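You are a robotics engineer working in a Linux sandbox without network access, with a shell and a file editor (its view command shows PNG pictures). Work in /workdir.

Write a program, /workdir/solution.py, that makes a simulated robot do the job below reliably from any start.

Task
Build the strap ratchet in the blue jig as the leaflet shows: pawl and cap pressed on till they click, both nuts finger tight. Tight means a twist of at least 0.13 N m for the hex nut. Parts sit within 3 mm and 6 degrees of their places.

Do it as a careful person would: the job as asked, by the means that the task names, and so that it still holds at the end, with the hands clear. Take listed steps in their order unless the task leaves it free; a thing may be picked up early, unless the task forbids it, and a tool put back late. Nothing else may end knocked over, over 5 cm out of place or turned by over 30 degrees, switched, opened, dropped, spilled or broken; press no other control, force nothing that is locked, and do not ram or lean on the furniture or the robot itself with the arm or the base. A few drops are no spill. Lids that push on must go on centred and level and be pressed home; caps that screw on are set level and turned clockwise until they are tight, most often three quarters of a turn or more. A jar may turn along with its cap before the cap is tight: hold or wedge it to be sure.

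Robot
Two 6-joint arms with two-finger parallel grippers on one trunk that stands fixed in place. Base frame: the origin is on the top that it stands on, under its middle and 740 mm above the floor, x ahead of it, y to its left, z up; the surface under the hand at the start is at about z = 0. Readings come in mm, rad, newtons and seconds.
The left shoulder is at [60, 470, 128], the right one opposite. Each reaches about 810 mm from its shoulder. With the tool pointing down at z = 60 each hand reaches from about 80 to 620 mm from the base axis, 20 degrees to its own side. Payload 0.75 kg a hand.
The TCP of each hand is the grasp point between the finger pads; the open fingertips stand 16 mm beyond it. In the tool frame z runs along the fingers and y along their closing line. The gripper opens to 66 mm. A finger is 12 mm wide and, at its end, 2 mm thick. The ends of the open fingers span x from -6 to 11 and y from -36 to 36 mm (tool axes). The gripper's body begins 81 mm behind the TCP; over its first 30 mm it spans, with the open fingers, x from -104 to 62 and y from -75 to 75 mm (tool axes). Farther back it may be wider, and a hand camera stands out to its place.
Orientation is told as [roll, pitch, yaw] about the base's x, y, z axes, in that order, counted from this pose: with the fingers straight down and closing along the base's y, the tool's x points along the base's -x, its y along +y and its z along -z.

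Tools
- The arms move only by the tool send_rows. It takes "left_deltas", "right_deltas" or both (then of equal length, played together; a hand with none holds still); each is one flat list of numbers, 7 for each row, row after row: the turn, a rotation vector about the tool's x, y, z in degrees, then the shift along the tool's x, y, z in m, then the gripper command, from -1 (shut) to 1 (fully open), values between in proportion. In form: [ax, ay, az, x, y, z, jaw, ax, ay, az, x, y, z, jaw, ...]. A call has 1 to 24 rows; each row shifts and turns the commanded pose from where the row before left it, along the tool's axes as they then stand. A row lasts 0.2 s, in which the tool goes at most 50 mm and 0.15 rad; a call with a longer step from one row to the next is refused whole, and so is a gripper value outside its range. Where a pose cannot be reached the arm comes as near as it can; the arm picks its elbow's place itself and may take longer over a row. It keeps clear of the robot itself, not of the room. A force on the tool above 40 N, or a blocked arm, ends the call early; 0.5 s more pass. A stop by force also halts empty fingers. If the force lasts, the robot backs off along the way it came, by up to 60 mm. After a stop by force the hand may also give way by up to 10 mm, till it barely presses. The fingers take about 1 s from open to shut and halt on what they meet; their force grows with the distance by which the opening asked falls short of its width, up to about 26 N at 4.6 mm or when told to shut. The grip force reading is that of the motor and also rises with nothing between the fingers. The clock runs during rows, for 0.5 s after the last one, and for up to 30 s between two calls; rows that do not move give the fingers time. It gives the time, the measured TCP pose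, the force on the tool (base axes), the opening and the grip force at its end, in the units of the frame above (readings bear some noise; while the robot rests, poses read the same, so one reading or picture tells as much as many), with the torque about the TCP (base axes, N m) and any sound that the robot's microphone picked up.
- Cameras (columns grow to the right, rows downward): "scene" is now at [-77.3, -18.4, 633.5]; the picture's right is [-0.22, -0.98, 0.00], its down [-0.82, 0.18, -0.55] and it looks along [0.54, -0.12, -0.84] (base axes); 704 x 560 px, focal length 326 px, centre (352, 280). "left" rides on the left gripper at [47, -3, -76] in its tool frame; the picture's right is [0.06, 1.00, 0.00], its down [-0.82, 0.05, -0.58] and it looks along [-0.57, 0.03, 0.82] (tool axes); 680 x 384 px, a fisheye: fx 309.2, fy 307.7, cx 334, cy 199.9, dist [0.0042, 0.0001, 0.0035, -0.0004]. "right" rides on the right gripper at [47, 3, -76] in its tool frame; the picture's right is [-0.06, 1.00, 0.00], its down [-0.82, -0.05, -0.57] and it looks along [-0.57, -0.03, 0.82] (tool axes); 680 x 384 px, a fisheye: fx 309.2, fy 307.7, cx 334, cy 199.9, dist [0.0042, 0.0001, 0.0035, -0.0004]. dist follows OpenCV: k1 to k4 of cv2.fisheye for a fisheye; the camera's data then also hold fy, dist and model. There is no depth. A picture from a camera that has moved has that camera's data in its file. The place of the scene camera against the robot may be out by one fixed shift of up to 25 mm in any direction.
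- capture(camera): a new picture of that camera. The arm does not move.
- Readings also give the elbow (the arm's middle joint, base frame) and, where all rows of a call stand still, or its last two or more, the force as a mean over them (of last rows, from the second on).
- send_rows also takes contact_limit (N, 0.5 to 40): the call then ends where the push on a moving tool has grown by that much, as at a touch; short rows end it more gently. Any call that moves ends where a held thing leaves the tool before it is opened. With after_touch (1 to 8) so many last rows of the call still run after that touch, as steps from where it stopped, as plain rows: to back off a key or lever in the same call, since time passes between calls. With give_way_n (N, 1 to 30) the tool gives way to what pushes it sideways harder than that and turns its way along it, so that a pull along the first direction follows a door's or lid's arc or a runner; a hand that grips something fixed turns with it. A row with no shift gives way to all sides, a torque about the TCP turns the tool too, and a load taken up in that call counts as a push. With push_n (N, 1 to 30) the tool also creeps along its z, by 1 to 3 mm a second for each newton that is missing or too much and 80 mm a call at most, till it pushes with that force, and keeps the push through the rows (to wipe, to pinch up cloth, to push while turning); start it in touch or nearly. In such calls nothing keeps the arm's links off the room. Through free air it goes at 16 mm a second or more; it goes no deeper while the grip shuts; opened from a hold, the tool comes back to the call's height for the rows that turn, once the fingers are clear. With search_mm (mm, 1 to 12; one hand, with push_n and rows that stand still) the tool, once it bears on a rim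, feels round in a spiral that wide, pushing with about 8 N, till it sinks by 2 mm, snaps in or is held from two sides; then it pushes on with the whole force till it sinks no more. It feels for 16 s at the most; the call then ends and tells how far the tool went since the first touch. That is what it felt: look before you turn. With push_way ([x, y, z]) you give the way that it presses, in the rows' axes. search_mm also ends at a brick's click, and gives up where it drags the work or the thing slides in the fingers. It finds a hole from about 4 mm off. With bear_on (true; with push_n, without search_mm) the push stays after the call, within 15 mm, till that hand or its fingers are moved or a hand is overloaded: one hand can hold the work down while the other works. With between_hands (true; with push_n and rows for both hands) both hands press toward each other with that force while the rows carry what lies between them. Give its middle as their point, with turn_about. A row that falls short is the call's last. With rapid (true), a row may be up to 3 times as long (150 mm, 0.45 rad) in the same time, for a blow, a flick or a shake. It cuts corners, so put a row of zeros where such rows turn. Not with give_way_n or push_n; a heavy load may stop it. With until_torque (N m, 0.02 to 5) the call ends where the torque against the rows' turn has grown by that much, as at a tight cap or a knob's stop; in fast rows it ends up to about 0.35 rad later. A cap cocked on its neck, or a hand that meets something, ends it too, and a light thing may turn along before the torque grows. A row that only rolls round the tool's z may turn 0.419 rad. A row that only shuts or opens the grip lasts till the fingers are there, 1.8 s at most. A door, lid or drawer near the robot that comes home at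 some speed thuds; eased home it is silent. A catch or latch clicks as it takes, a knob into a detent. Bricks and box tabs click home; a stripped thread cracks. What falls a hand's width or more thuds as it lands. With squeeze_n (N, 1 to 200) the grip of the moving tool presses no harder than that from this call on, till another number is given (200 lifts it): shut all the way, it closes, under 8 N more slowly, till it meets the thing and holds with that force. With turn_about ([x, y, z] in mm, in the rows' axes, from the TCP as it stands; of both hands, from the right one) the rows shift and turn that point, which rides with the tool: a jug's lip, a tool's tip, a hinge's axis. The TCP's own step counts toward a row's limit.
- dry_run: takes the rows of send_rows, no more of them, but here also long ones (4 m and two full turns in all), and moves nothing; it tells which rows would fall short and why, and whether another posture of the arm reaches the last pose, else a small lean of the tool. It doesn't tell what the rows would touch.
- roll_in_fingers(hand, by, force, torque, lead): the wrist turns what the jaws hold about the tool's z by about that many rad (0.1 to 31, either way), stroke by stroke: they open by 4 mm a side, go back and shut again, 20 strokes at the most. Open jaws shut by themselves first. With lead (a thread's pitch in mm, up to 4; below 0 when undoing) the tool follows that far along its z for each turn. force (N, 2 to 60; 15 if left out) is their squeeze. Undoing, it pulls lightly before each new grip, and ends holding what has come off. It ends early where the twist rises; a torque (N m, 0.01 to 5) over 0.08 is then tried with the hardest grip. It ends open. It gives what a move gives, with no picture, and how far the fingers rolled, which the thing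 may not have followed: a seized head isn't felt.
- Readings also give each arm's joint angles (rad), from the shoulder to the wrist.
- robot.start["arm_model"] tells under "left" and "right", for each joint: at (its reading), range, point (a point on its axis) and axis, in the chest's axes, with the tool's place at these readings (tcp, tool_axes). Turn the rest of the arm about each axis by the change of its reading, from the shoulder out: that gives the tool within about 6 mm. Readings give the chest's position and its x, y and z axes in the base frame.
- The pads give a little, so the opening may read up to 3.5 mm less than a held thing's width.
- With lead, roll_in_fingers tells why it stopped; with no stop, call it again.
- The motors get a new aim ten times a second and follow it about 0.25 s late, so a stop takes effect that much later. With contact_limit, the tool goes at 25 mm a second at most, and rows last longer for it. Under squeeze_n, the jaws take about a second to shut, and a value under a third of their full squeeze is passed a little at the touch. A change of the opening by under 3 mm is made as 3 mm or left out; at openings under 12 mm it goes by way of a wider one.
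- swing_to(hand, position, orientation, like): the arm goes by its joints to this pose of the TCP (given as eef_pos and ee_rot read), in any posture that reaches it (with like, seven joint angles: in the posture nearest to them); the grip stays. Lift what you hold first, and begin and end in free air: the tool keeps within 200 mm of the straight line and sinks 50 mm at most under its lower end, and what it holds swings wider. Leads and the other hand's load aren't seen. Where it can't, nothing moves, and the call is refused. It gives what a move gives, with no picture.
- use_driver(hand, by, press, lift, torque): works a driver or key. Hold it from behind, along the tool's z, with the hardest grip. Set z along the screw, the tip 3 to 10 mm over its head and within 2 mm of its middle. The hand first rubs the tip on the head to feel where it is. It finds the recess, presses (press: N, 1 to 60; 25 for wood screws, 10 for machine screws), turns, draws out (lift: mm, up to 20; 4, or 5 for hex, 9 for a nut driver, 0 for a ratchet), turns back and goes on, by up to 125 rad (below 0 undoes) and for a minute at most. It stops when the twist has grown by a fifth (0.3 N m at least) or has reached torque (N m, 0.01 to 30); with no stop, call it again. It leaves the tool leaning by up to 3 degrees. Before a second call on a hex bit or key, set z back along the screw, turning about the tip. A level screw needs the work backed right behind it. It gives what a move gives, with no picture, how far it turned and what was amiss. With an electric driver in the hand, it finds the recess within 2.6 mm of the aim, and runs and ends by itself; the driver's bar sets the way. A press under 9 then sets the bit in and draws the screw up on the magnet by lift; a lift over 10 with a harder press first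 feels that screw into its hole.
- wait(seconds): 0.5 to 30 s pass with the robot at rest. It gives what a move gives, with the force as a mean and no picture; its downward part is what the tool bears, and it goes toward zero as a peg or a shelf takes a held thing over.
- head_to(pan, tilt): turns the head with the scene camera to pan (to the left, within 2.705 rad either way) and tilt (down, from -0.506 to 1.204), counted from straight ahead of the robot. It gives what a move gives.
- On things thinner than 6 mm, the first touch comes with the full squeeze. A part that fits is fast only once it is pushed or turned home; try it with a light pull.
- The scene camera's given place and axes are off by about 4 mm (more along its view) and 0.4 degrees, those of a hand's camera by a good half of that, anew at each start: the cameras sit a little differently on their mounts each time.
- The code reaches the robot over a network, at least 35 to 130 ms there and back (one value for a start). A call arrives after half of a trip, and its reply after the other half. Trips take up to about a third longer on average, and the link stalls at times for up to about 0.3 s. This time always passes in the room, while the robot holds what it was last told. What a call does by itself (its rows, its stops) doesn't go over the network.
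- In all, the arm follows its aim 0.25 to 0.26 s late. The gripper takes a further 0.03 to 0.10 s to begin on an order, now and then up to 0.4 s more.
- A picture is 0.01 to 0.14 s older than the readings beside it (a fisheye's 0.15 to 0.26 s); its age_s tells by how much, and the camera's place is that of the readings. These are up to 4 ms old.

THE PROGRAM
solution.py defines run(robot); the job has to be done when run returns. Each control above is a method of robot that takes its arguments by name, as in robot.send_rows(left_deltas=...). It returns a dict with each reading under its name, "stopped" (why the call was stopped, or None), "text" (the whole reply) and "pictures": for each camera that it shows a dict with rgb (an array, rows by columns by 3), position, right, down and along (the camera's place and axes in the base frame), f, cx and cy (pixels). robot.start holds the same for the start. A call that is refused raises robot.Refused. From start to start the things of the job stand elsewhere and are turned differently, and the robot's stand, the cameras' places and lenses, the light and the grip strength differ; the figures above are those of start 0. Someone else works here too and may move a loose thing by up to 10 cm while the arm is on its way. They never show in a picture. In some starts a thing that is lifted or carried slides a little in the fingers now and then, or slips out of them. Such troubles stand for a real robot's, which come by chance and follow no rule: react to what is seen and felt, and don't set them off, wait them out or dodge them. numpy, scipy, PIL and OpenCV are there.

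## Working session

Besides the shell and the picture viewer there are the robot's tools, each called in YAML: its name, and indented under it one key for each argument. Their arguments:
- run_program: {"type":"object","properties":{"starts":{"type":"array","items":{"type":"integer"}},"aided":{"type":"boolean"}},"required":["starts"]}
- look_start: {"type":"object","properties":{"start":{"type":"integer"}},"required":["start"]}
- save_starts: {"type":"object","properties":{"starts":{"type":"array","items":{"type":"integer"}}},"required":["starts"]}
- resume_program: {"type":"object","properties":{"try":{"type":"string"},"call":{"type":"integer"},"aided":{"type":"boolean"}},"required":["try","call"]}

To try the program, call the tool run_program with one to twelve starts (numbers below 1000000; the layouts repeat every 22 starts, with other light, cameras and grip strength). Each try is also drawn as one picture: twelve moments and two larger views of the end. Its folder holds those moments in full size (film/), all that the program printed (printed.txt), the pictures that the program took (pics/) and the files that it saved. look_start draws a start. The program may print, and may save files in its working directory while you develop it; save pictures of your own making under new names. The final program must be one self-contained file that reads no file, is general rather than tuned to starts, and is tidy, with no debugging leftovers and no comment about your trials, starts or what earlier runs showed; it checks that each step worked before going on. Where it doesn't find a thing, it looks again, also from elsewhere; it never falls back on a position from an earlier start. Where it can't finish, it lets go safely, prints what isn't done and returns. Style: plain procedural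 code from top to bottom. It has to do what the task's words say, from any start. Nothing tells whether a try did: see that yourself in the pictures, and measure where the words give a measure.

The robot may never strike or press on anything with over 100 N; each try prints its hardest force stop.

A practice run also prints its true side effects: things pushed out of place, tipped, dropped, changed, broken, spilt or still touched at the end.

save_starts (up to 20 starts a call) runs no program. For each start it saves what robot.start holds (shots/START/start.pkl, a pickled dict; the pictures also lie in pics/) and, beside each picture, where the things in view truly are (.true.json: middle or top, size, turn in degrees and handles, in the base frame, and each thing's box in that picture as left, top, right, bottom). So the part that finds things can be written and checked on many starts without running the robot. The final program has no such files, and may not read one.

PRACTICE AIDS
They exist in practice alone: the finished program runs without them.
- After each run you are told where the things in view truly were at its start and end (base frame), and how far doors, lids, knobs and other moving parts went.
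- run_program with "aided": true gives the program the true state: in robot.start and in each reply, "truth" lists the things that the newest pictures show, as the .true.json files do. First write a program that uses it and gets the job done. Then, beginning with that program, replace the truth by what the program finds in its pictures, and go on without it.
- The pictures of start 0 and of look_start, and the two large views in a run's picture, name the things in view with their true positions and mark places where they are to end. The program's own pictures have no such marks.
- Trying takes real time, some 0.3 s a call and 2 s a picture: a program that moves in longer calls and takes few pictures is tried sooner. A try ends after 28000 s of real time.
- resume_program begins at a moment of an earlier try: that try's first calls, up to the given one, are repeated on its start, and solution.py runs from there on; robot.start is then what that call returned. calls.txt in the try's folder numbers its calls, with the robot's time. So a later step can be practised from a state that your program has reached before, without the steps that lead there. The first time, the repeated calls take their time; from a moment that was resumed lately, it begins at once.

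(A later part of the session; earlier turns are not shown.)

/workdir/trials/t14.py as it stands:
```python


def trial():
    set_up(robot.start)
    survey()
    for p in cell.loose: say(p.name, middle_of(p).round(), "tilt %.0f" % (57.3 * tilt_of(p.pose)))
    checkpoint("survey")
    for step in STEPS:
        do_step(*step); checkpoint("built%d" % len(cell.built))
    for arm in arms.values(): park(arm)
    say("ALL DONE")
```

```bash
cd /workdir; wc -l src/*.py trials/t14.py; cat mk.sh last.sh
```

```text
  328 src/a_geom.py
  124 src/b_parts.py
  244 src/c_arm.py
  193 src/d_look.py
  252 src/e_find.py
  107 src/f_plan.py
  182 src/g_hand.py
  293 src/h_steps.py
   62 src/z_dev.py
   11 trials/t14.py
 1796 total
#!/bin/bash
# usage: mk.sh trialfile  -> dev build
cd /workdir/src; cat [a-y]_*.py > /workdir/dev/core.py; cat [a-y]_*.py z_dev.py "$1" > /workdir/solution.py; python3 -c "import ast;ast.parse(open('/workdir/solution.py').read())"
#!/bin/bash
cat $(ls -d /workdir/runs/* | tail -1)/log.txt | sed -E 's/ +/ /g; s/\[ /[/g'
```

```bash
cd /workdir; cat src/a_geom.py src/b_parts.py src/c_arm.py
```

```text
import time
from itertools import product
from types import SimpleNamespace

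import cv2
import numpy as np
from scipy.optimize import least_squares
from scipy.spatial import ConvexHull
from scipy.spatial.transform import Rotation

# Lengths are in mm and angles in rad. A pose is a 4 x 4 matrix.

X, Y, Z = np.eye(3)
ANY_TURN = np.arange(24) * np.pi / 12
HALF_TURNS = (0, np.pi)


# ---------------------------------------------------------------- poses

def pose(position=(0, 0, 0), turn=(0, 0, 0)):
    """The pose with this position and this rotation (vector or matrix)."""
    T = np.eye(4)
    turn = np.asarray(turn, float)
    T[:3, :3] = turn if turn.ndim == 2 else cv2.Rodrigues(turn)[0]
    T[:3, 3] = position
    return T


def inv(T):
    return pose(-T[:3, :3].T @ T[:3, 3], T[:3, :3].T)


def apply(T, points):
    return np.asarray(points, float) @ T[:3, :3].T + T[:3, 3]


def turn_of(T):
    return Rotation.from_matrix(T[:3, :3]).as_rotvec()


def six(T):
    """Shift and rotation vector of a pose."""
    return np.r_[T[:3, 3], turn_of(T)]


def yaw_of(T):
    return np.arctan2(T[1, 0] - T[0, 1], T[0, 0] + T[1, 1])


def wrap(angle, period=2 * np.pi):
    return (angle + period / 2) % period - period / 2


def size(v):
    return np.linalg.norm(v, axis=-1)


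def unit(v):
    return v / (size(v)[..., None] + 1e-12)


def moved(T, shift):
    return pose(shift) @ T


def about(point, turn):
    """The motion that turns things round this point."""
    return pose(point, turn) @ pose(-point)


def flat(x, y, z, yaw):
    """A level pose."""
    return pose((x, y, z), yaw * Z)


def levelled(T):
    return flat(*T[:3, 3], yaw_of(T))


def tilt_of(T):
    return np.arccos(np.clip(T[2, 2], -1, 1))


def spread(shift, turn):
    """A covariance from the standard deviations of a shift and of a turn."""
    return np.diag(np.r_[shift * np.ones(3), turn * np.ones(3)] ** 2)


def restate(covariance, T):
    """A covariance in the axes of a frame that stands at T, told in the axes in which T is given."""
    R = T[:3, :3]
    carry = np.block([[R, np.cross(T[:3, 3], R.T).T], [np.zeros((3, 3)), R]])
    return carry @ covariance @ carry.T


# ---------------------------------------------------------------- shapes

def circle(r, x=0.0, y=0.0, n=32):
    a = np.arange(n) * 2 * np.pi / n
    return np.c_[x + r * np.cos(a), y + r * np.sin(a)]


def box(x0, x1, y0, y1):
    return np.array([[x0, y0], [x1, y0], [x1, y1], [x0, y1]], float)


def link(r0, r1, length):
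    """The outline round two circles on the x axis."""
    a = np.arccos((r0 - r1) / length)
    big, small = np.linspace(a, 2 * np.pi - a, 21), np.linspace(-a, a, 17)
    return np.r_[np.c_[r0 * np.cos(big), r0 * np.sin(big)],
                 np.c_[length + r1 * np.cos(small), r1 * np.sin(small)]]


def segment(r, gap, side):
    """What is left of a disc on one side of a slot along x."""
    a = np.arcsin(gap / 2 / r)
    a = np.linspace(a, np.pi - a, 13)
    return side * np.c_[r * np.cos(a), r * np.sin(a)]


def level(outline, z):
    return np.c_[outline, np.full(len(outline), float(z))]


def hull(points, shrink=0.2):
    """The bounding planes of the convex hull, drawn in a little."""
    planes = np.unique(ConvexHull(points).equations.round(4), axis=0)
    planes[:, -1] += shrink
    return planes


def line(a, b, faces=(0, 0, 0, 0, 0, 0)):
    """Samples of an edge: point, step along it and, where it shows only as an outline, its two faces' normals."""
    n = max(1, int(size(b - a) / 2 + 0.37))
    points = a + (np.arange(n)[:, None] + 0.5) / n * (b - a)
    return np.c_[points, np.tile(np.r_[(b - a) / n, faces], (n, 1))]


def loop(points):
    return np.vstack([line(a, b) for a, b in zip(points, np.roll(points, -1, 0))])


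def prism(outline, z0, z1, holes=(), top=None, ends=(0, 1)):
    """An upright solid. top: its upper outline, where that differs; ends: which of its rims show as edges."""
    rims = level(outline, z0), level(outline if top is None else top, z1)
    edges = [loop(rims[i]) for i in ends]
    normals = unit(np.cross(np.roll(rims[0], -1, 0) - rims[0], rims[1] - rims[0]))
    for a, b, m, n in zip(*rims, normals, np.roll(normals, 1, 0)):
        edges.append(line(a, b, np.r_[m, n] * (m @ n > 0.85)))
    edges += [loop(level(hole, (z0, z1)[i])) for hole in holes for i in ends]
    corners = np.vstack(rims)
    holes = [np.insert(hull(hole, -0.2), 2, 0, axis=1) for hole in holes]
    return dict(corners=corners, planes=hull(corners), holes=holes, edges=np.vstack(edges))


def block(corners):
    """A convex solid that only hides what lies behind it."""
    corners = np.array(corners, float)
    return dict(corners=corners, planes=hull(corners), holes=[], edges=np.zeros((0, 12)))


def rod(r, z0, z1, x=0.0, y=0.0, chamfer=0.0):
    """The solids of a round pin with a chamfered tip."""
    if not chamfer:
        return [prism(circle(r, x, y), z0, z1)]
    return [prism(circle(r, x, y), z0, z1 - chamfer),
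            prism(circle(r, x, y), z1 - chamfer, z1, top=circle(r - chamfer, x, y), ends=(1,))]


def shape(solids, marks=()):
    """A part: its solids, and its edges together with those of flat marks on it."""
    corners = np.vstack([solid["corners"] for solid in solids])
    return dict(solids=solids, edges=np.vstack([solid["edges"] for solid in solids] + [loop(m) for m in marks]),
                corners=corners, middle=(corners.min(0) + corners.max(0)) / 2)


def joined(things):
    """One shape from several things, pairs of shape and pose."""
    solids, edges = [], []
    for part, T in things:
        solids += [dict(solid, corners=apply(T, solid["corners"]), planes=solid["planes"] @ inv(T),
                        holes=[hole @ inv(T) for hole in solid["holes"]]) for solid in part["solids"]]
        ways = part["edges"][:, 3:].reshape(-1, 3, 3) @ T[:3, :3].T
        edges.append(np.c_[apply(T, part["edges"][:, :3]), ways.reshape(-1, 9)])
    return dict(solids=solids, edges=np.vstack(edges), corners=np.vstack([solid["corners"] for solid in solids]))


def hidden(points, eye, things):
    """Which of the points the things, pairs of shape and pose, hide from the eye."""
    result = np.zeros(len(points), bool)
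    for part, T in things:
        start = apply(inv(T), eye)
        rays = apply(inv(T), points) - start
        ways = unit(rays)
        for solid in part["solids"]:
            middle = (solid["corners"].min(0) + solid["corners"].max(0)) / 2
            near = size(np.cross(ways, middle - start)) < size(solid["corners"] - middle).max()
            near = np.flatnonzero(near & ~result)
            if not len(near):
                continue
            planes = solid["planes"]
            rate = rays[near] @ planes[:, :3].T + 1e-12
            t = -(planes[:, :3] @ start + planes[:, 3]) / rate
            enter = np.where(rate < 0, t, 0).max(1).clip(0)
            leave = np.where(rate > 0, t, 1).min(1).clip(None, 1)
            hit = enter < leave
            for hole in solid["holes"]:
                a, b = (((start + k[:, None] * rays[near]) @ hole[:, :3].T + hole[:, 3]).max(1) < 0
                        for k in (enter, leave))
                hit &= ~(a & b)
            result[near[hit]] = True
    return result


# ---------------------------------------------------------------- pictures

def camera_pose(picture):
    axes = np.array([picture["right"], picture["down"], picture["along"]], float).T
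    return pose(picture["position"], Rotation.from_matrix(axes).as_matrix())


def pixels(picture, points):
    """Where points, given in the camera's axes, lie in the picture."""
    if picture.get("model") == "fisheye":
        r = np.hypot(points[..., 0], points[..., 1]) + 1e-9
        a, k = np.arctan2(r, points[..., 2]), picture["dist"]
        scale = a * (1 + a * a * (k[0] + a * a * (k[1] + a * a * (k[2] + a * a * k[3])))) / r
    else:
        scale = 1 / np.maximum(points[..., 2], 1e-3)
    focal = [picture["f"], picture.get("fy", picture["f"])]
    return points[..., :2] * scale[..., None] * focal + [picture["cx"], picture["cy"]]


def sample(image, uv):
    """The image's values at these places; nothing outside it."""
    places = uv.reshape(-1, 2).astype(np.float32)
    count = len(places)
    places = np.r_[places, np.zeros((-count % 1024 or 1024, 2), np.float32)].reshape(-1, 1024, 2)
    values = cv2.remap(image, places, None, cv2.INTER_LINEAR)
    return values.reshape(-1, *image.shape[2:])[:count].reshape(uv.shape[:-1] + image.shape[2:])


def in_picture(picture, uv, margin=4):
    height, width = picture["rgb"].shape[:2]
    inside = (uv > margin).all(-1) & (uv[..., 0] < width - 1 - margin) & (uv[..., 1] < height - 1 - margin)
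    if picture.get("model") == "fisheye":
        inside &= size(uv - [picture["cx"], picture["cy"]]) < 322
    return inside


def prepare(picture):
    """Adds the picture's brightness and colour as three planes, scaled by its overall brightness."""
    rgb = cv2.GaussianBlur(picture["rgb"].astype(np.float32), (0, 0), 0.5)
    red, green, blue = np.moveaxis(rgb / (np.median(rgb) + 10), -1, 0)
    tones = np.dstack([(red + green + blue) / 3, 1.2 * (red - green), 1.2 * (green - blue)])
    return dict(picture, tones=tones.astype(np.float32))


def visible_edges(picture, part, T, others):
    """Points and tangents, in the part's axes, of the edges that show when it stands at T before the camera."""
    edges = part["edges"]
    sight = apply(inv(T), np.zeros(3)) - edges[:, :3]
    edges = edges[(sight * edges[:, 6:9]).sum(1) * (sight * edges[:, 9:12]).sum(1) <= 0]
    points = apply(T, edges[:, :3])
    keep = in_picture(picture, pixels(picture, points)) & (points[:, 2] > 10)
    keep &= size(np.cross(unit(points), unit(edges[:, 3:6]) @ T[:3, :3].T)) > 0.25
    edges, points = edges[keep], points[keep]
    edges = edges[~hidden(points, np.zeros(3), [(part, T)] + list(others))]
    return edges[:, :3], edges[:, 3:6]


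def project_edges(picture, T, points, tangents):
    """The edge samples' places in the picture, their normals there and their weights by length."""
    uv = pixels(picture, apply(T, points))
    along = pixels(picture, apply(T, points + 0.1 * tangents)) - uv
    return uv, unit(along)[:, ::-1] * [1, -1], np.minimum(size(along) * 10 / 3.5, 1.2)


def edge_steps(picture, uv, normals, reach, keep=3):
    """Offsets along each normal, in pixels, and strengths of the strongest changes in the picture."""
    offsets = np.arange(-reach - 1, reach + 1.01, 0.5)
    across = uv[:, None] + offsets[:, None] * normals[:, None]
    along = (normals[:, ::-1] * [1, -1])[:, None]
    profile = sum(sample(picture["tones"], across + k * along) for k in (-1.5, -0.5, 0.5, 1.5)) / 4
    change = size(profile[:, 3:] - profile[:, :-3])
    before, here, after = change[:, :-2], change[:, 1:-1], change[:, 2:]
    light = (profile[:, 4:-1, 0] + profile[:, 1:-4, 0]) / 2 + 0.3
    peaks = np.where((here > before) & (here >= after), here / light, 0)
    places = offsets[1:-4] + 0.75 + 0.25 * (after - before) / np.maximum(2 * here - before - after, 1e-6)
    best = np.argsort(-peaks, 1)[:, :keep]
    return np.take_along_axis(places, best, 1), np.take_along_axis(peaks, best, 1)


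def edge_weight(strength):
    return np.clip((strength - 0.03) / 0.12, 0, 1) * np.clip(strength / 0.4, 0.3, 1) ** 0.5


def edge_rates(picture, T, points, normals):
    """How far each sample moves along its normal for a small shift and turn of the part in its own axes."""
    base = pixels(picture, apply(T, points))
    rates = np.stack([((pixels(picture, apply(T, points + 0.1 * axis)) - base) * normals).sum(1) / 0.1
                      for axis in (X, Y, Z)], 1)
    return np.c_[rates, np.cross(points, rates)]


def refine(picture, part, T, others, expected, doubt, reaches=(5, 3, 2)):
    """Fits the part's edges to the picture, from T. expected, doubt: the pose known beforehand and its
    covariance in the part's axes. Returns the pose, its covariance and the share of edges that were found."""
    firm = np.linalg.inv(doubt)
    total, found = firm, 0.0
    for reach in reaches:
        points, tangents = visible_edges(picture, part, T, others)
        if len(points) < 8:
            return T, doubt, 0.0
        uv, normals, lengths = project_edges(picture, T, points, tangents)
        places, strengths = edge_steps(picture, uv, normals, reach)
        rates, weights = edge_rates(picture, T, points, normals), edge_weight(strengths)
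        off, step = six(inv(expected) @ T), np.zeros(6)
        for width in np.geomspace(0.6 * reach, max(0.2 * reach, 0.5), 6):
            miss = places - (rates @ step)[:, None]
            odds = weights * np.exp(-0.5 * (miss / width) ** 2)
            odds *= odds / (odds.sum(1, keepdims=True) + 0.05) * lengths[:, None] / width ** 2 * 0.4
            total = firm + rates.T @ (odds.sum(1)[:, None] * rates)
            step += np.linalg.solve(total, rates.T @ (odds * miss).sum(1) - firm @ (off + step))
        T = T @ pose(step[:3], step[3:])
        found = ((np.abs(miss) < 1.0) & (strengths > 0.06)).any(1) @ lengths / lengths.sum()
    return T, np.linalg.inv(total), found


# ---------------------------------------------------------------- the parts
# A part's origin is under its bore. The jig's origin is on the table under its socket, with x toward the handle end.

def jig_shape():
    solids = [prism(box(-135, 149.5, -39.7, 39.7), 0, 9.5),
              prism(circle(21), 9.5, 14.3, ends=(0,)),
              prism(circle(21), 14.3, 23.5, holes=[circle(15.35)], ends=(1,)),
              prism(box(-115.8, -84.9, -24.8, 24.8), 9.5, 32.2),
              prism(box(99.5, 129.9, -24.8, 24.8), 9.5, 24)]
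    for side in (1, -1):
        solids += rod(2.8, 32.2, 39.4, -100, side * 19.2, 2) + rod(2.8, 24, 31.2, 115, side * 19.2, 2)
        solids += [prism(circle(4.8, x, side * 31), 9.5, 11.7, ends=(1,)) for x in (-125, 140)]
    return shape(solids, [level(circle(15.35), 14.3), level(box(-77.2, -26.9, -38.1, -25.8), 10.5),
                          level(box(34.8, 84.9, -38.1, -25.8), 10.5)])


def spool_shape():
    solids = [prism(circle(15.05), 0, 9.8)]
    for side in (1, -1):
        half = segment(11.1, 5, side)
        solids += [prism(half, 9.8, 94.7, ends=(0,)), prism(half, 94.7, 98, top=segment(9.55, 8.3, side), ends=(1,))]
    return shape(solids)


def wheel_shape():
    a = np.arange(14)[:, None] * np.pi / 7 + [0, 0.022, 0.23]
    teeth = np.c_[np.cos(a.ravel()), np.sin(a.ravel())] * np.tile([24.95, 21.1, 23.45], 14)[:, None]
    return shape([prism(teeth, 0, 4, holes=[segment(11.4, 3.3, side) for side in (1, -1)])])


def stud(x, top):
    """A stud with its threaded, chamfered end."""
    return [prism(circle(5.9, x), 4, top - 17.5), prism(circle(5.8, x), top - 17.5, top - 1.6, ends=()),
            prism(circle(5.8, x), top - 1.6, top, top=circle(4.95, x), ends=(1,))]


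JIG = jig_shape()
HANDLE_OUTLINE, FRAME_OUTLINE = link(20.1, 15.1, 115), link(21.05, 15.05, 100)
SHAPES = {
    "spool": spool_shape(),
< truncated lines 371-374 >
...r frame plate": shape([prism(FRAME_OUTLINE, 0, 4, holes=[circle(11.45)]),
                                prism(box(22, 25.8, -16.9, 16.9), 4, 57.8)] + stud(100, 76)),
    "grip": shape([prism(circle(13.9), 0, 70, holes=[circle(6.2)])]),
    "sleeve": shape([prism(circle(9.45), 0, 54, holes=[circle(6.3)])]),
    "upper frame plate": shape([prism(FRAME_OUTLINE, 0, 4, holes=[circle(11.45), circle(6.45, 100)])]
                               + rod(3, 4, 14, 55, -4, 1.3)),
    "upper handle arm": shape([prism(HANDLE_OUTLINE, 0, 4, holes=[circle(11.45), circle(6.45, 115)])]),
    "cap": shape([prism(circle(15.35), 0, 11.1),
                  prism(circle(15.35), 11.1, 13, top=circle(6), ends=())]),
    "pawl": shape([prism(circle(8.9), 0, 12.9, holes=[circle(3.1)]),
                   prism(np.array([[0.7, -7.3], [30, -13.9], [28.2, -7.5], [5.2, 5.7]]), 0, 3.8)]),
    "nut": shape([prism(circle(11, n=6), 0, 12, holes=[circle(6)])]),
}

LEAFLET = shape([block([(x, y, z) for x in (-210, 210) for y, z in ((-97, 0), (37, 265), (97, 0))])])
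BOARD = shape([prism(box(-105, 105, -125, 125), 0, 9)] + rod(15, 9, 21, -60) + rod(15, 9, 21, 40)
              + rod(4.5, 9, 27, -70, 80) + rod(4.5, 9, 27, 70, 80))
REST = shape([prism(box(-90, 90, -150, 150), 0, 8)] + [prism(box(x - 5, x + 5, -148, 148), 8, 21) for x in (-50, 51)])
POLE = shape(rod(50, 0, 22) + rod(28, 22, 700))
ARM_BASE = shape(rod(108, 0, 15) + rod(70, 15, 170))


# ---------------------------------------------------------------- the gripper, in the tool's axes

def finger_shape(side):
    blade = [(9.6, -0.5, 16.5), (-1.8, -0.5, 16.5), (9.6, 2.5, 16.5), (-1.8, 2.5, 16.5),
             (21, 3, -45), (21, 29, -45), (-19.5, 3, -45), (-19.5, 29, -45)]
    root = [(x, y, z) for x, z in ((-19.5, -45), (21, -36), (28, -44), (28, -55), (15, -81), (-35, -81))
            for y in (4, 30)]
    return shape([block(np.array(corners) * [1, side, 1]) for corners in (blade, root)])


def fingertips_shape(opening):
    outline = np.array([(13.15, 9.75, -5), (9.08, 0, 15.8), (-1.27, 0, 15.8), (-8.5, 1.5, -10)]) + opening / 2 * Y
    edges = [line(a, b) for tip in (outline, outline * [1, -1, 1]) for a, b in zip(tip, tip[1:])]
    return dict(solids=[], edges=np.vstack(edges), corners=outline)


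FINGERS = {side: finger_shape(side) for side in (1, -1)}
BODY = shape([block(list(product(x, y, z))) for x, y, z in (((-45, 62), (-75, 75), (-81, -120)),
                                                            ((-104, -45), (-35, 35), (-90, -140)),
                                                            ((34, 60), (-16, 16), (-66, -81)),
                                                            ((-40, 40), (-40, 40), (-120, -240)))])


def fingers(T, opening):
    """The two fingers, as pairs of shape and pose, of a tool at T."""
    return [(FINGERS[side], T @ pose(side * opening / 2 * Y)) for side in (1, -1)]


def skin(part, step):
    """Points all over a shape, about `step` apart."""
    points = []
    for solid in part["solids"]:
        for a, b, c in solid["corners"][ConvexHull(solid["corners"]).simplices]:
            k = np.linspace(0, 1, int(2 * max(size(a - b), size(a - c)) / step) + 2)
            points += [a + u * (b - a) + v * (c - a) for u in k for v in k if u + v < 1.001]
    points = np.array(points)
    return points[np.unique((points / step * 1.4).round(), axis=0, return_index=True)[1]]


FINGER_SKIN, BODY_SKIN = skin(FINGERS[1], 6), skin(BODY, 16)


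def gripper_points(opening):
    finger = FINGER_SKIN + opening / 2 * Y
    return np.vstack([finger, finger * [1, -1, 1], BODY_SKIN])


def clearance(points, things, enough=30.0):
    """How far the points stay from the things, pairs of shape and pose, up to `enough`."""
    for part, T in things:
        local = apply(inv(T), points)
        local = local[((local > part["corners"].min(0) - enough) & (local < part["corners"].max(0) + enough)).all(1)]
        for solid in part["solids"] if len(local) else ():
            near = ((local > solid["corners"].min(0) - enough) & (local < solid["corners"].max(0) + enough)).all(1)
            if near.any():
                enough = min(enough, (local[near] @ solid["planes"][:, :3].T + solid["planes"][:, 3]).max(1).min())
    return enough


# ---------------------------------------------------------------- the arms
# The joints' zero points are off by some degrees. `told` poses are as the robot reads and takes them; all other poses
# are corrected by the offsets that calibrate() finds.

UPPER_ARM, FOREARM, HAND = 305.94, 299.9, 199.7
DOWN = np.diag([-1.0, 1, -1])
OPEN = 66.0
TRAIL_ON, TRAIL_BACK = np.array([[2, 5, 4, 2, 2, 2], [-2, -35, -12, -2, -4, -2]]) / 1000

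robot = None
arms = {}
cell = SimpleNamespace(sounds="")


class Trouble(Exception):
    """A step did not go as it should."""


def forward(arm, q):
    """The tool's pose at these joint angles."""
    return (pose(arm.shoulder, q[0] * Z) @ pose(turn=q[1] * Y) @ pose(UPPER_ARM * Z, q[2] * Y)
            @ pose(FOREARM * Z, q[3] * Z) @ pose(turn=q[4] * Y) @ pose(HAND * Z, q[5] * Z))


def joints(arm, T):
    """The joint angles, elbow up, for a pose of the tool or for each of many."""
    wrist = T[..., :3, 3] - HAND * T[..., :3, 2] - arm.shoulder
    waist, slope = np.arctan2(wrist[..., 1], wrist[..., 0]), np.arctan2(size(wrist[..., :2]), wrist[..., 2])
    far = size(wrist)
    upper = slope - np.arccos(np.minimum((UPPER_ARM ** 2 + far ** 2 - FOREARM ** 2) / (2 * UPPER_ARM * far), 1))
    fore = slope + np.arccos(np.minimum((FOREARM ** 2 + far ** 2 - UPPER_ARM ** 2) / (2 * FOREARM * far), 1))
    R = Rotation.from_euler("yz", np.c_[np.ravel(fore), np.ravel(waist)]).inv().as_matrix()
    R = R.reshape(T[..., :3, :3].shape) @ T[..., :3, :3]
    return np.array([waist, upper, fore - upper, np.arctan2(R[..., 1, 2], R[..., 0, 2]),
                     np.arccos(np.clip(R[..., 2, 2], -1, 1)), np.arctan2(R[..., 2, 1], -R[..., 2, 0])])


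def strain(arm, T):
    """How ill a pose, or each of many, suits the arm: infinite where it is out of reach."""
    _, shoulder, elbow, twist, wrist, roll = np.abs(joints(arm, T))
    fits = (shoulder < 1.36) & (elbow > 0.3) & (elbow < 2.8) & (twist < 1.5) & (abs(wrist - 1.2) < 0.9) & (roll < 2.9)
    cost = 3 * (1.2 - elbow).clip(0) ** 2 + 3 * (elbow - 2.3).clip(0) + (roll - 2.4).clip(0)
    return np.where(fits, cost + 0.5 * twist ** 2 + 0.03 * roll ** 2, np.inf)


def told_pose(reply, hand):
    return pose(reply[hand + "_eef_pos"], Rotation.from_euler("xyz", reply[hand + "_ee_rot"]).as_matrix() @ DOWN)


def tool(arm):
    """Where the tool is."""
    return forward(arm, joints(arm, arm.told) + arm.offsets)


def goal(arm):
    """Where the tool is asked to be."""
    return forward(arm, joints(arm, arm.aim) + arm.offsets)


def set_up(start):
    for hand in ("left", "right"):
        told = told_pose(start, hand)
        shoulder = start["chest position"] + np.array(start["arm_model"][hand]["point"][1], float)
        mount = inv(told) @ camera_pose(start["pictures"][hand])
        arms[hand] = SimpleNamespace(hand=hand, side=np.sign(shoulder[1]), shoulder=shoulder, told=told, aim=told,
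                                     offsets=np.zeros(6), told_mount=mount, mount=mount, jaw=OPEN,
                                     opening=start[hand + "_width"], held=None, grasp=None)
    cell.furniture = [(POLE, np.eye(4))] + [(ARM_BASE, pose(arm.shoulder * [1, 1, 0])) for arm in arms.values()]
    cell.assembly, cell.built, cell.loose, cell.stands, cell.sightings = JIG, [], [], [], []


def take_in(reply, arm=None):
    """Notes the readings of a reply. Returns whether the arm's move was cut short."""
    for each in arms.values():
        each.told, each.opening = told_pose(reply, each.hand), reply[each.hand + "_width"]
        each.force = np.array(reply[each.hand + "_force"], float)
    cell.reply = reply
    cell.sounds += reply.get("heard") or ""
    short = bool(reply["stopped"]) or any("out of reach" in key for key in reply)
    if short and arm:
        arm.aim = arm.told
    return short


def rows_for(arm, start, aims):
    rows = []
    for a, b in zip([start] + aims, aims):
        step = six(inv(a) @ b)
        rows += [*np.degrees(step[3:]), *step[:3] / 1000, 2 * arm.jaw / OPEN - 1]
    return {arm.hand + "_deltas": [float(value) for value in rows]}


def send(arm, path, rest=2, **options):
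    """Leads the tool through these poses, one to a row, and lets it come to rest. Returns whether it got there."""
    aims = [forward(arm, joints(arm, T) - arm.offsets) for T in path + path[-1:] * rest]
    while aims:
        reply = robot.send_rows(**rows_for(arm, arm.aim, aims[:24]), **options)
        arm.aim, aims = aims[:24][-1], aims[24:]
        short = take_in(reply, arm)
        if arm.held and (arm.opening < GRASPS[arm.held.name][2] - 6 or "left the tool" in (reply["stopped"] or "")):
            name, arm.held, cell.spot = arm.held.name, None, tool(arm)[:3, 3]
            raise Trouble(f"the {name} slipped out of the fingers")
        if short:
            return False
    return True


def straight(a, b, step=30.0):
    """Poses along the straight line from a to b."""
    turn = turn_of(inv(a) @ b)
    n = int(max(size(b[:3, 3] - a[:3, 3]) / step, size(turn) / 0.12)) + 1
    return [moved(a @ pose(turn=turn * k / n), (b[:3, 3] - a[:3, 3]) * k / n) for k in range(1, n + 1)]


def thinned(path, step):
    """The poses, one to a row, that follow a path."""
    steps = [six(inv(p) @ q) for p, q in zip(path, path[1:])]
    effort = np.cumsum([0] + [max(size(s[:3]) / step, size(s[3:]) / 0.12) + 1e-6 for s in steps])
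    poses = []
    for k in np.interp(np.linspace(0, effort[-1], int(effort[-1]) + 2)[1:], effort, np.arange(len(path))):
        i = min(int(k), len(steps) - 1)
        poses.append(path[i] @ pose(steps[i][:3] * (k - i), steps[i][3:] * (k - i)))
    return poses


def move(arm, T, step=30.0, **options):
    return send(arm, straight(goal(arm), T, step), **options)


def shift(arm, by, step=30.0, **options):
    return move(arm, moved(goal(arm), by), step, **options)


def follow(arm, path, rest=2):
    """Leads the tool along the path from where it is. Each joint is asked to run ahead by as much as it trails."""
    qs, aims = np.array([joints(arm, T) for T in [tool(arm)] + path]), [goal(arm)]
    turns = np.diff(qs, axis=0)
    for q, turn in zip(qs, np.vstack([turns[:1], turns])):
        back = TRAIL_BACK * [1, size((forward(arm, q)[:3, 3] - arm.shoulder)[:2]) / 500, 1, 1, 1, 1]
        aims += straight(aims[-1], forward(arm, q + np.where(turn > 0, TRAIL_ON, back)), 46)
    if not send(arm, aims[1:], rest):
        raise Trouble(f"the {arm.hand} arm was stopped on its way")


def glide(arm, *poses, step=14.0):
    """Goes through these poses in straight lines."""
    follow(arm, [T for a, b in zip((tool(arm),) + poses, poses) for T in straight(a, b, step)])


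def set_jaw(arm, opening, **options):
    arm.jaw = float(np.clip(opening, 0, OPEN))
    send(arm, [goal(arm)], **options)


def raised(arm, T, height):
    """The pose above T at this height, drawn in toward the shoulder as far as the arm needs."""
    T = moved(T, max(height - T[2, 3], 0) * Z)
    inward = unit((arm.shoulder - T[:3, 3]) * [1, 1, 0])
    while joints(arm, T)[2] < 0.25:
        T = moved(T, 2 * inward)
    return T


def rise(arm, by):
    now = tool(arm)
    follow(arm, thinned([raised(arm, now, now[2, 3] + z) for z in np.linspace(0, by, 12)], 12))


def route(arm, a, b, height, tuck):
    """The poses up from a, across at this height by an even turn of the joints, and down to b. With tuck the hand is
    drawn in toward the shoulder by that share on the way."""
    up, down = ([raised(arm, T, z) for z in np.linspace(T[2, 3], max(height, T[2, 3]), 12)] for T in (a, b))
    ends, across = [np.r_[joints(arm, T), T[2, 3]] for T in (up[-1], down[-1])], []
    for k in np.linspace(0, 1, 40):
        *q, z = ends[0] + (ends[1] - ends[0]) * k
        T = forward(arm, q)
        inward = (arm.shoulder - T[:3, 3]) * [1, 1, 0] * tuck * min(1, 6 * k, 6 - 6 * k)
        across.append(raised(arm, moved(T, (z - T[2, 3]) * Z + inward), 0))
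    return thinned([a] + up, 25) + thinned(across, 36) + thinned(down[::-1] + [b], 16)


def leeway(arm, path, enough=25.0):
    """How far the hand and what it holds stay from the furniture at each pose of a path."""
    points = gripper_points(arm.jaw)
    if arm.held:
        points = np.r_[points, apply(arm.grasp, arm.held.shape["corners"])]
    return np.array([clearance(apply(T, points), cell.furniture, enough) for T in path])


def travel(arm, T, height=170.0):
    """Goes up, across with the hand and what it holds above this height, and down to T, round the furniture."""
    if arm.held:
        height = max(height, 135 + max(U[2, 3] - apply(U @ arm.grasp, arm.held.shape["corners"])[:, 2].min()
                                       for U in (tool(arm), T)))
    routes, enough = [], leeway(arm, [tool(arm), T]).min() - 2
    for more, tuck in ((0, 0), (0, 0.15), (60, 0), (0, 0.3), (60, 0.3), (140, 0)):
        path = route(arm, tool(arm), T, height + more, tuck)
        routes.append((leeway(arm, path).min(), path))
        if routes[-1][0] >= enough:
            break
    gap, path = max(routes, key=lambda found: found[0])
    if len(routes) > 1: say("   route", len(routes), "gap %.0f of %.0f" % (gap, enough))  #D
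    if gap < min(enough, 3):
        raise Trouble(f"the {arm.hand} arm finds no free way")
    follow(arm, path)


def park(arm):
    turn = Rotation.from_euler("z", arm.side * 0.45).as_matrix() @ DOWN
    travel(arm, pose(arm.shoulder * [1, 1, 0] + (230, arm.side * 110, 260), turn))


def use(arm):
    """Gets the other arm out of this one's way."""
    for other in arms.values():
        if other is not arm and tool(other)[1, 3] * other.side < 560:
            park(other)


def steer(arm, T, point, gain=0.7):
    """One move of the tool's `point` toward where it lies at T. Shoulder and elbow have much play, so they are not
    turned back for a small error: the wrist makes up for them."""
    now = tool(arm)
    q, used = joints(arm, now), [0, 1, 4, 5]
    to = apply(now, point) + (apply(T, point) - apply(now, point)) * [gain, gain, 1]

    def miss(turns):
        U = forward(arm, q + turns)
        return np.r_[to - apply(U, point), turn_of(T @ inv(U))[2] - (1 - gain) * turn_of(T @ inv(now))[2]]

    need = (joints(arm, T) - q) * gain
    need[2] *= not -0.03 < need[2] < 0
    for _ in range(2):
        rates = np.array([miss(need) - miss(need + 1e-4 * e) for e in np.eye(6)[used]]).T * 1e4
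        need[used] += np.linalg.solve(rates, miss(need))
    need[1] *= not -0.03 < need[1] < 0
    return move(arm, forward(arm, joints(arm, goal(arm)) + need), 8)


def lag(arm):
    """How far the tool stays above where it is asked to be: a measure of how hard it bears on something."""
    return tool(arm)[2, 3] - goal(arm)[2, 3]
```

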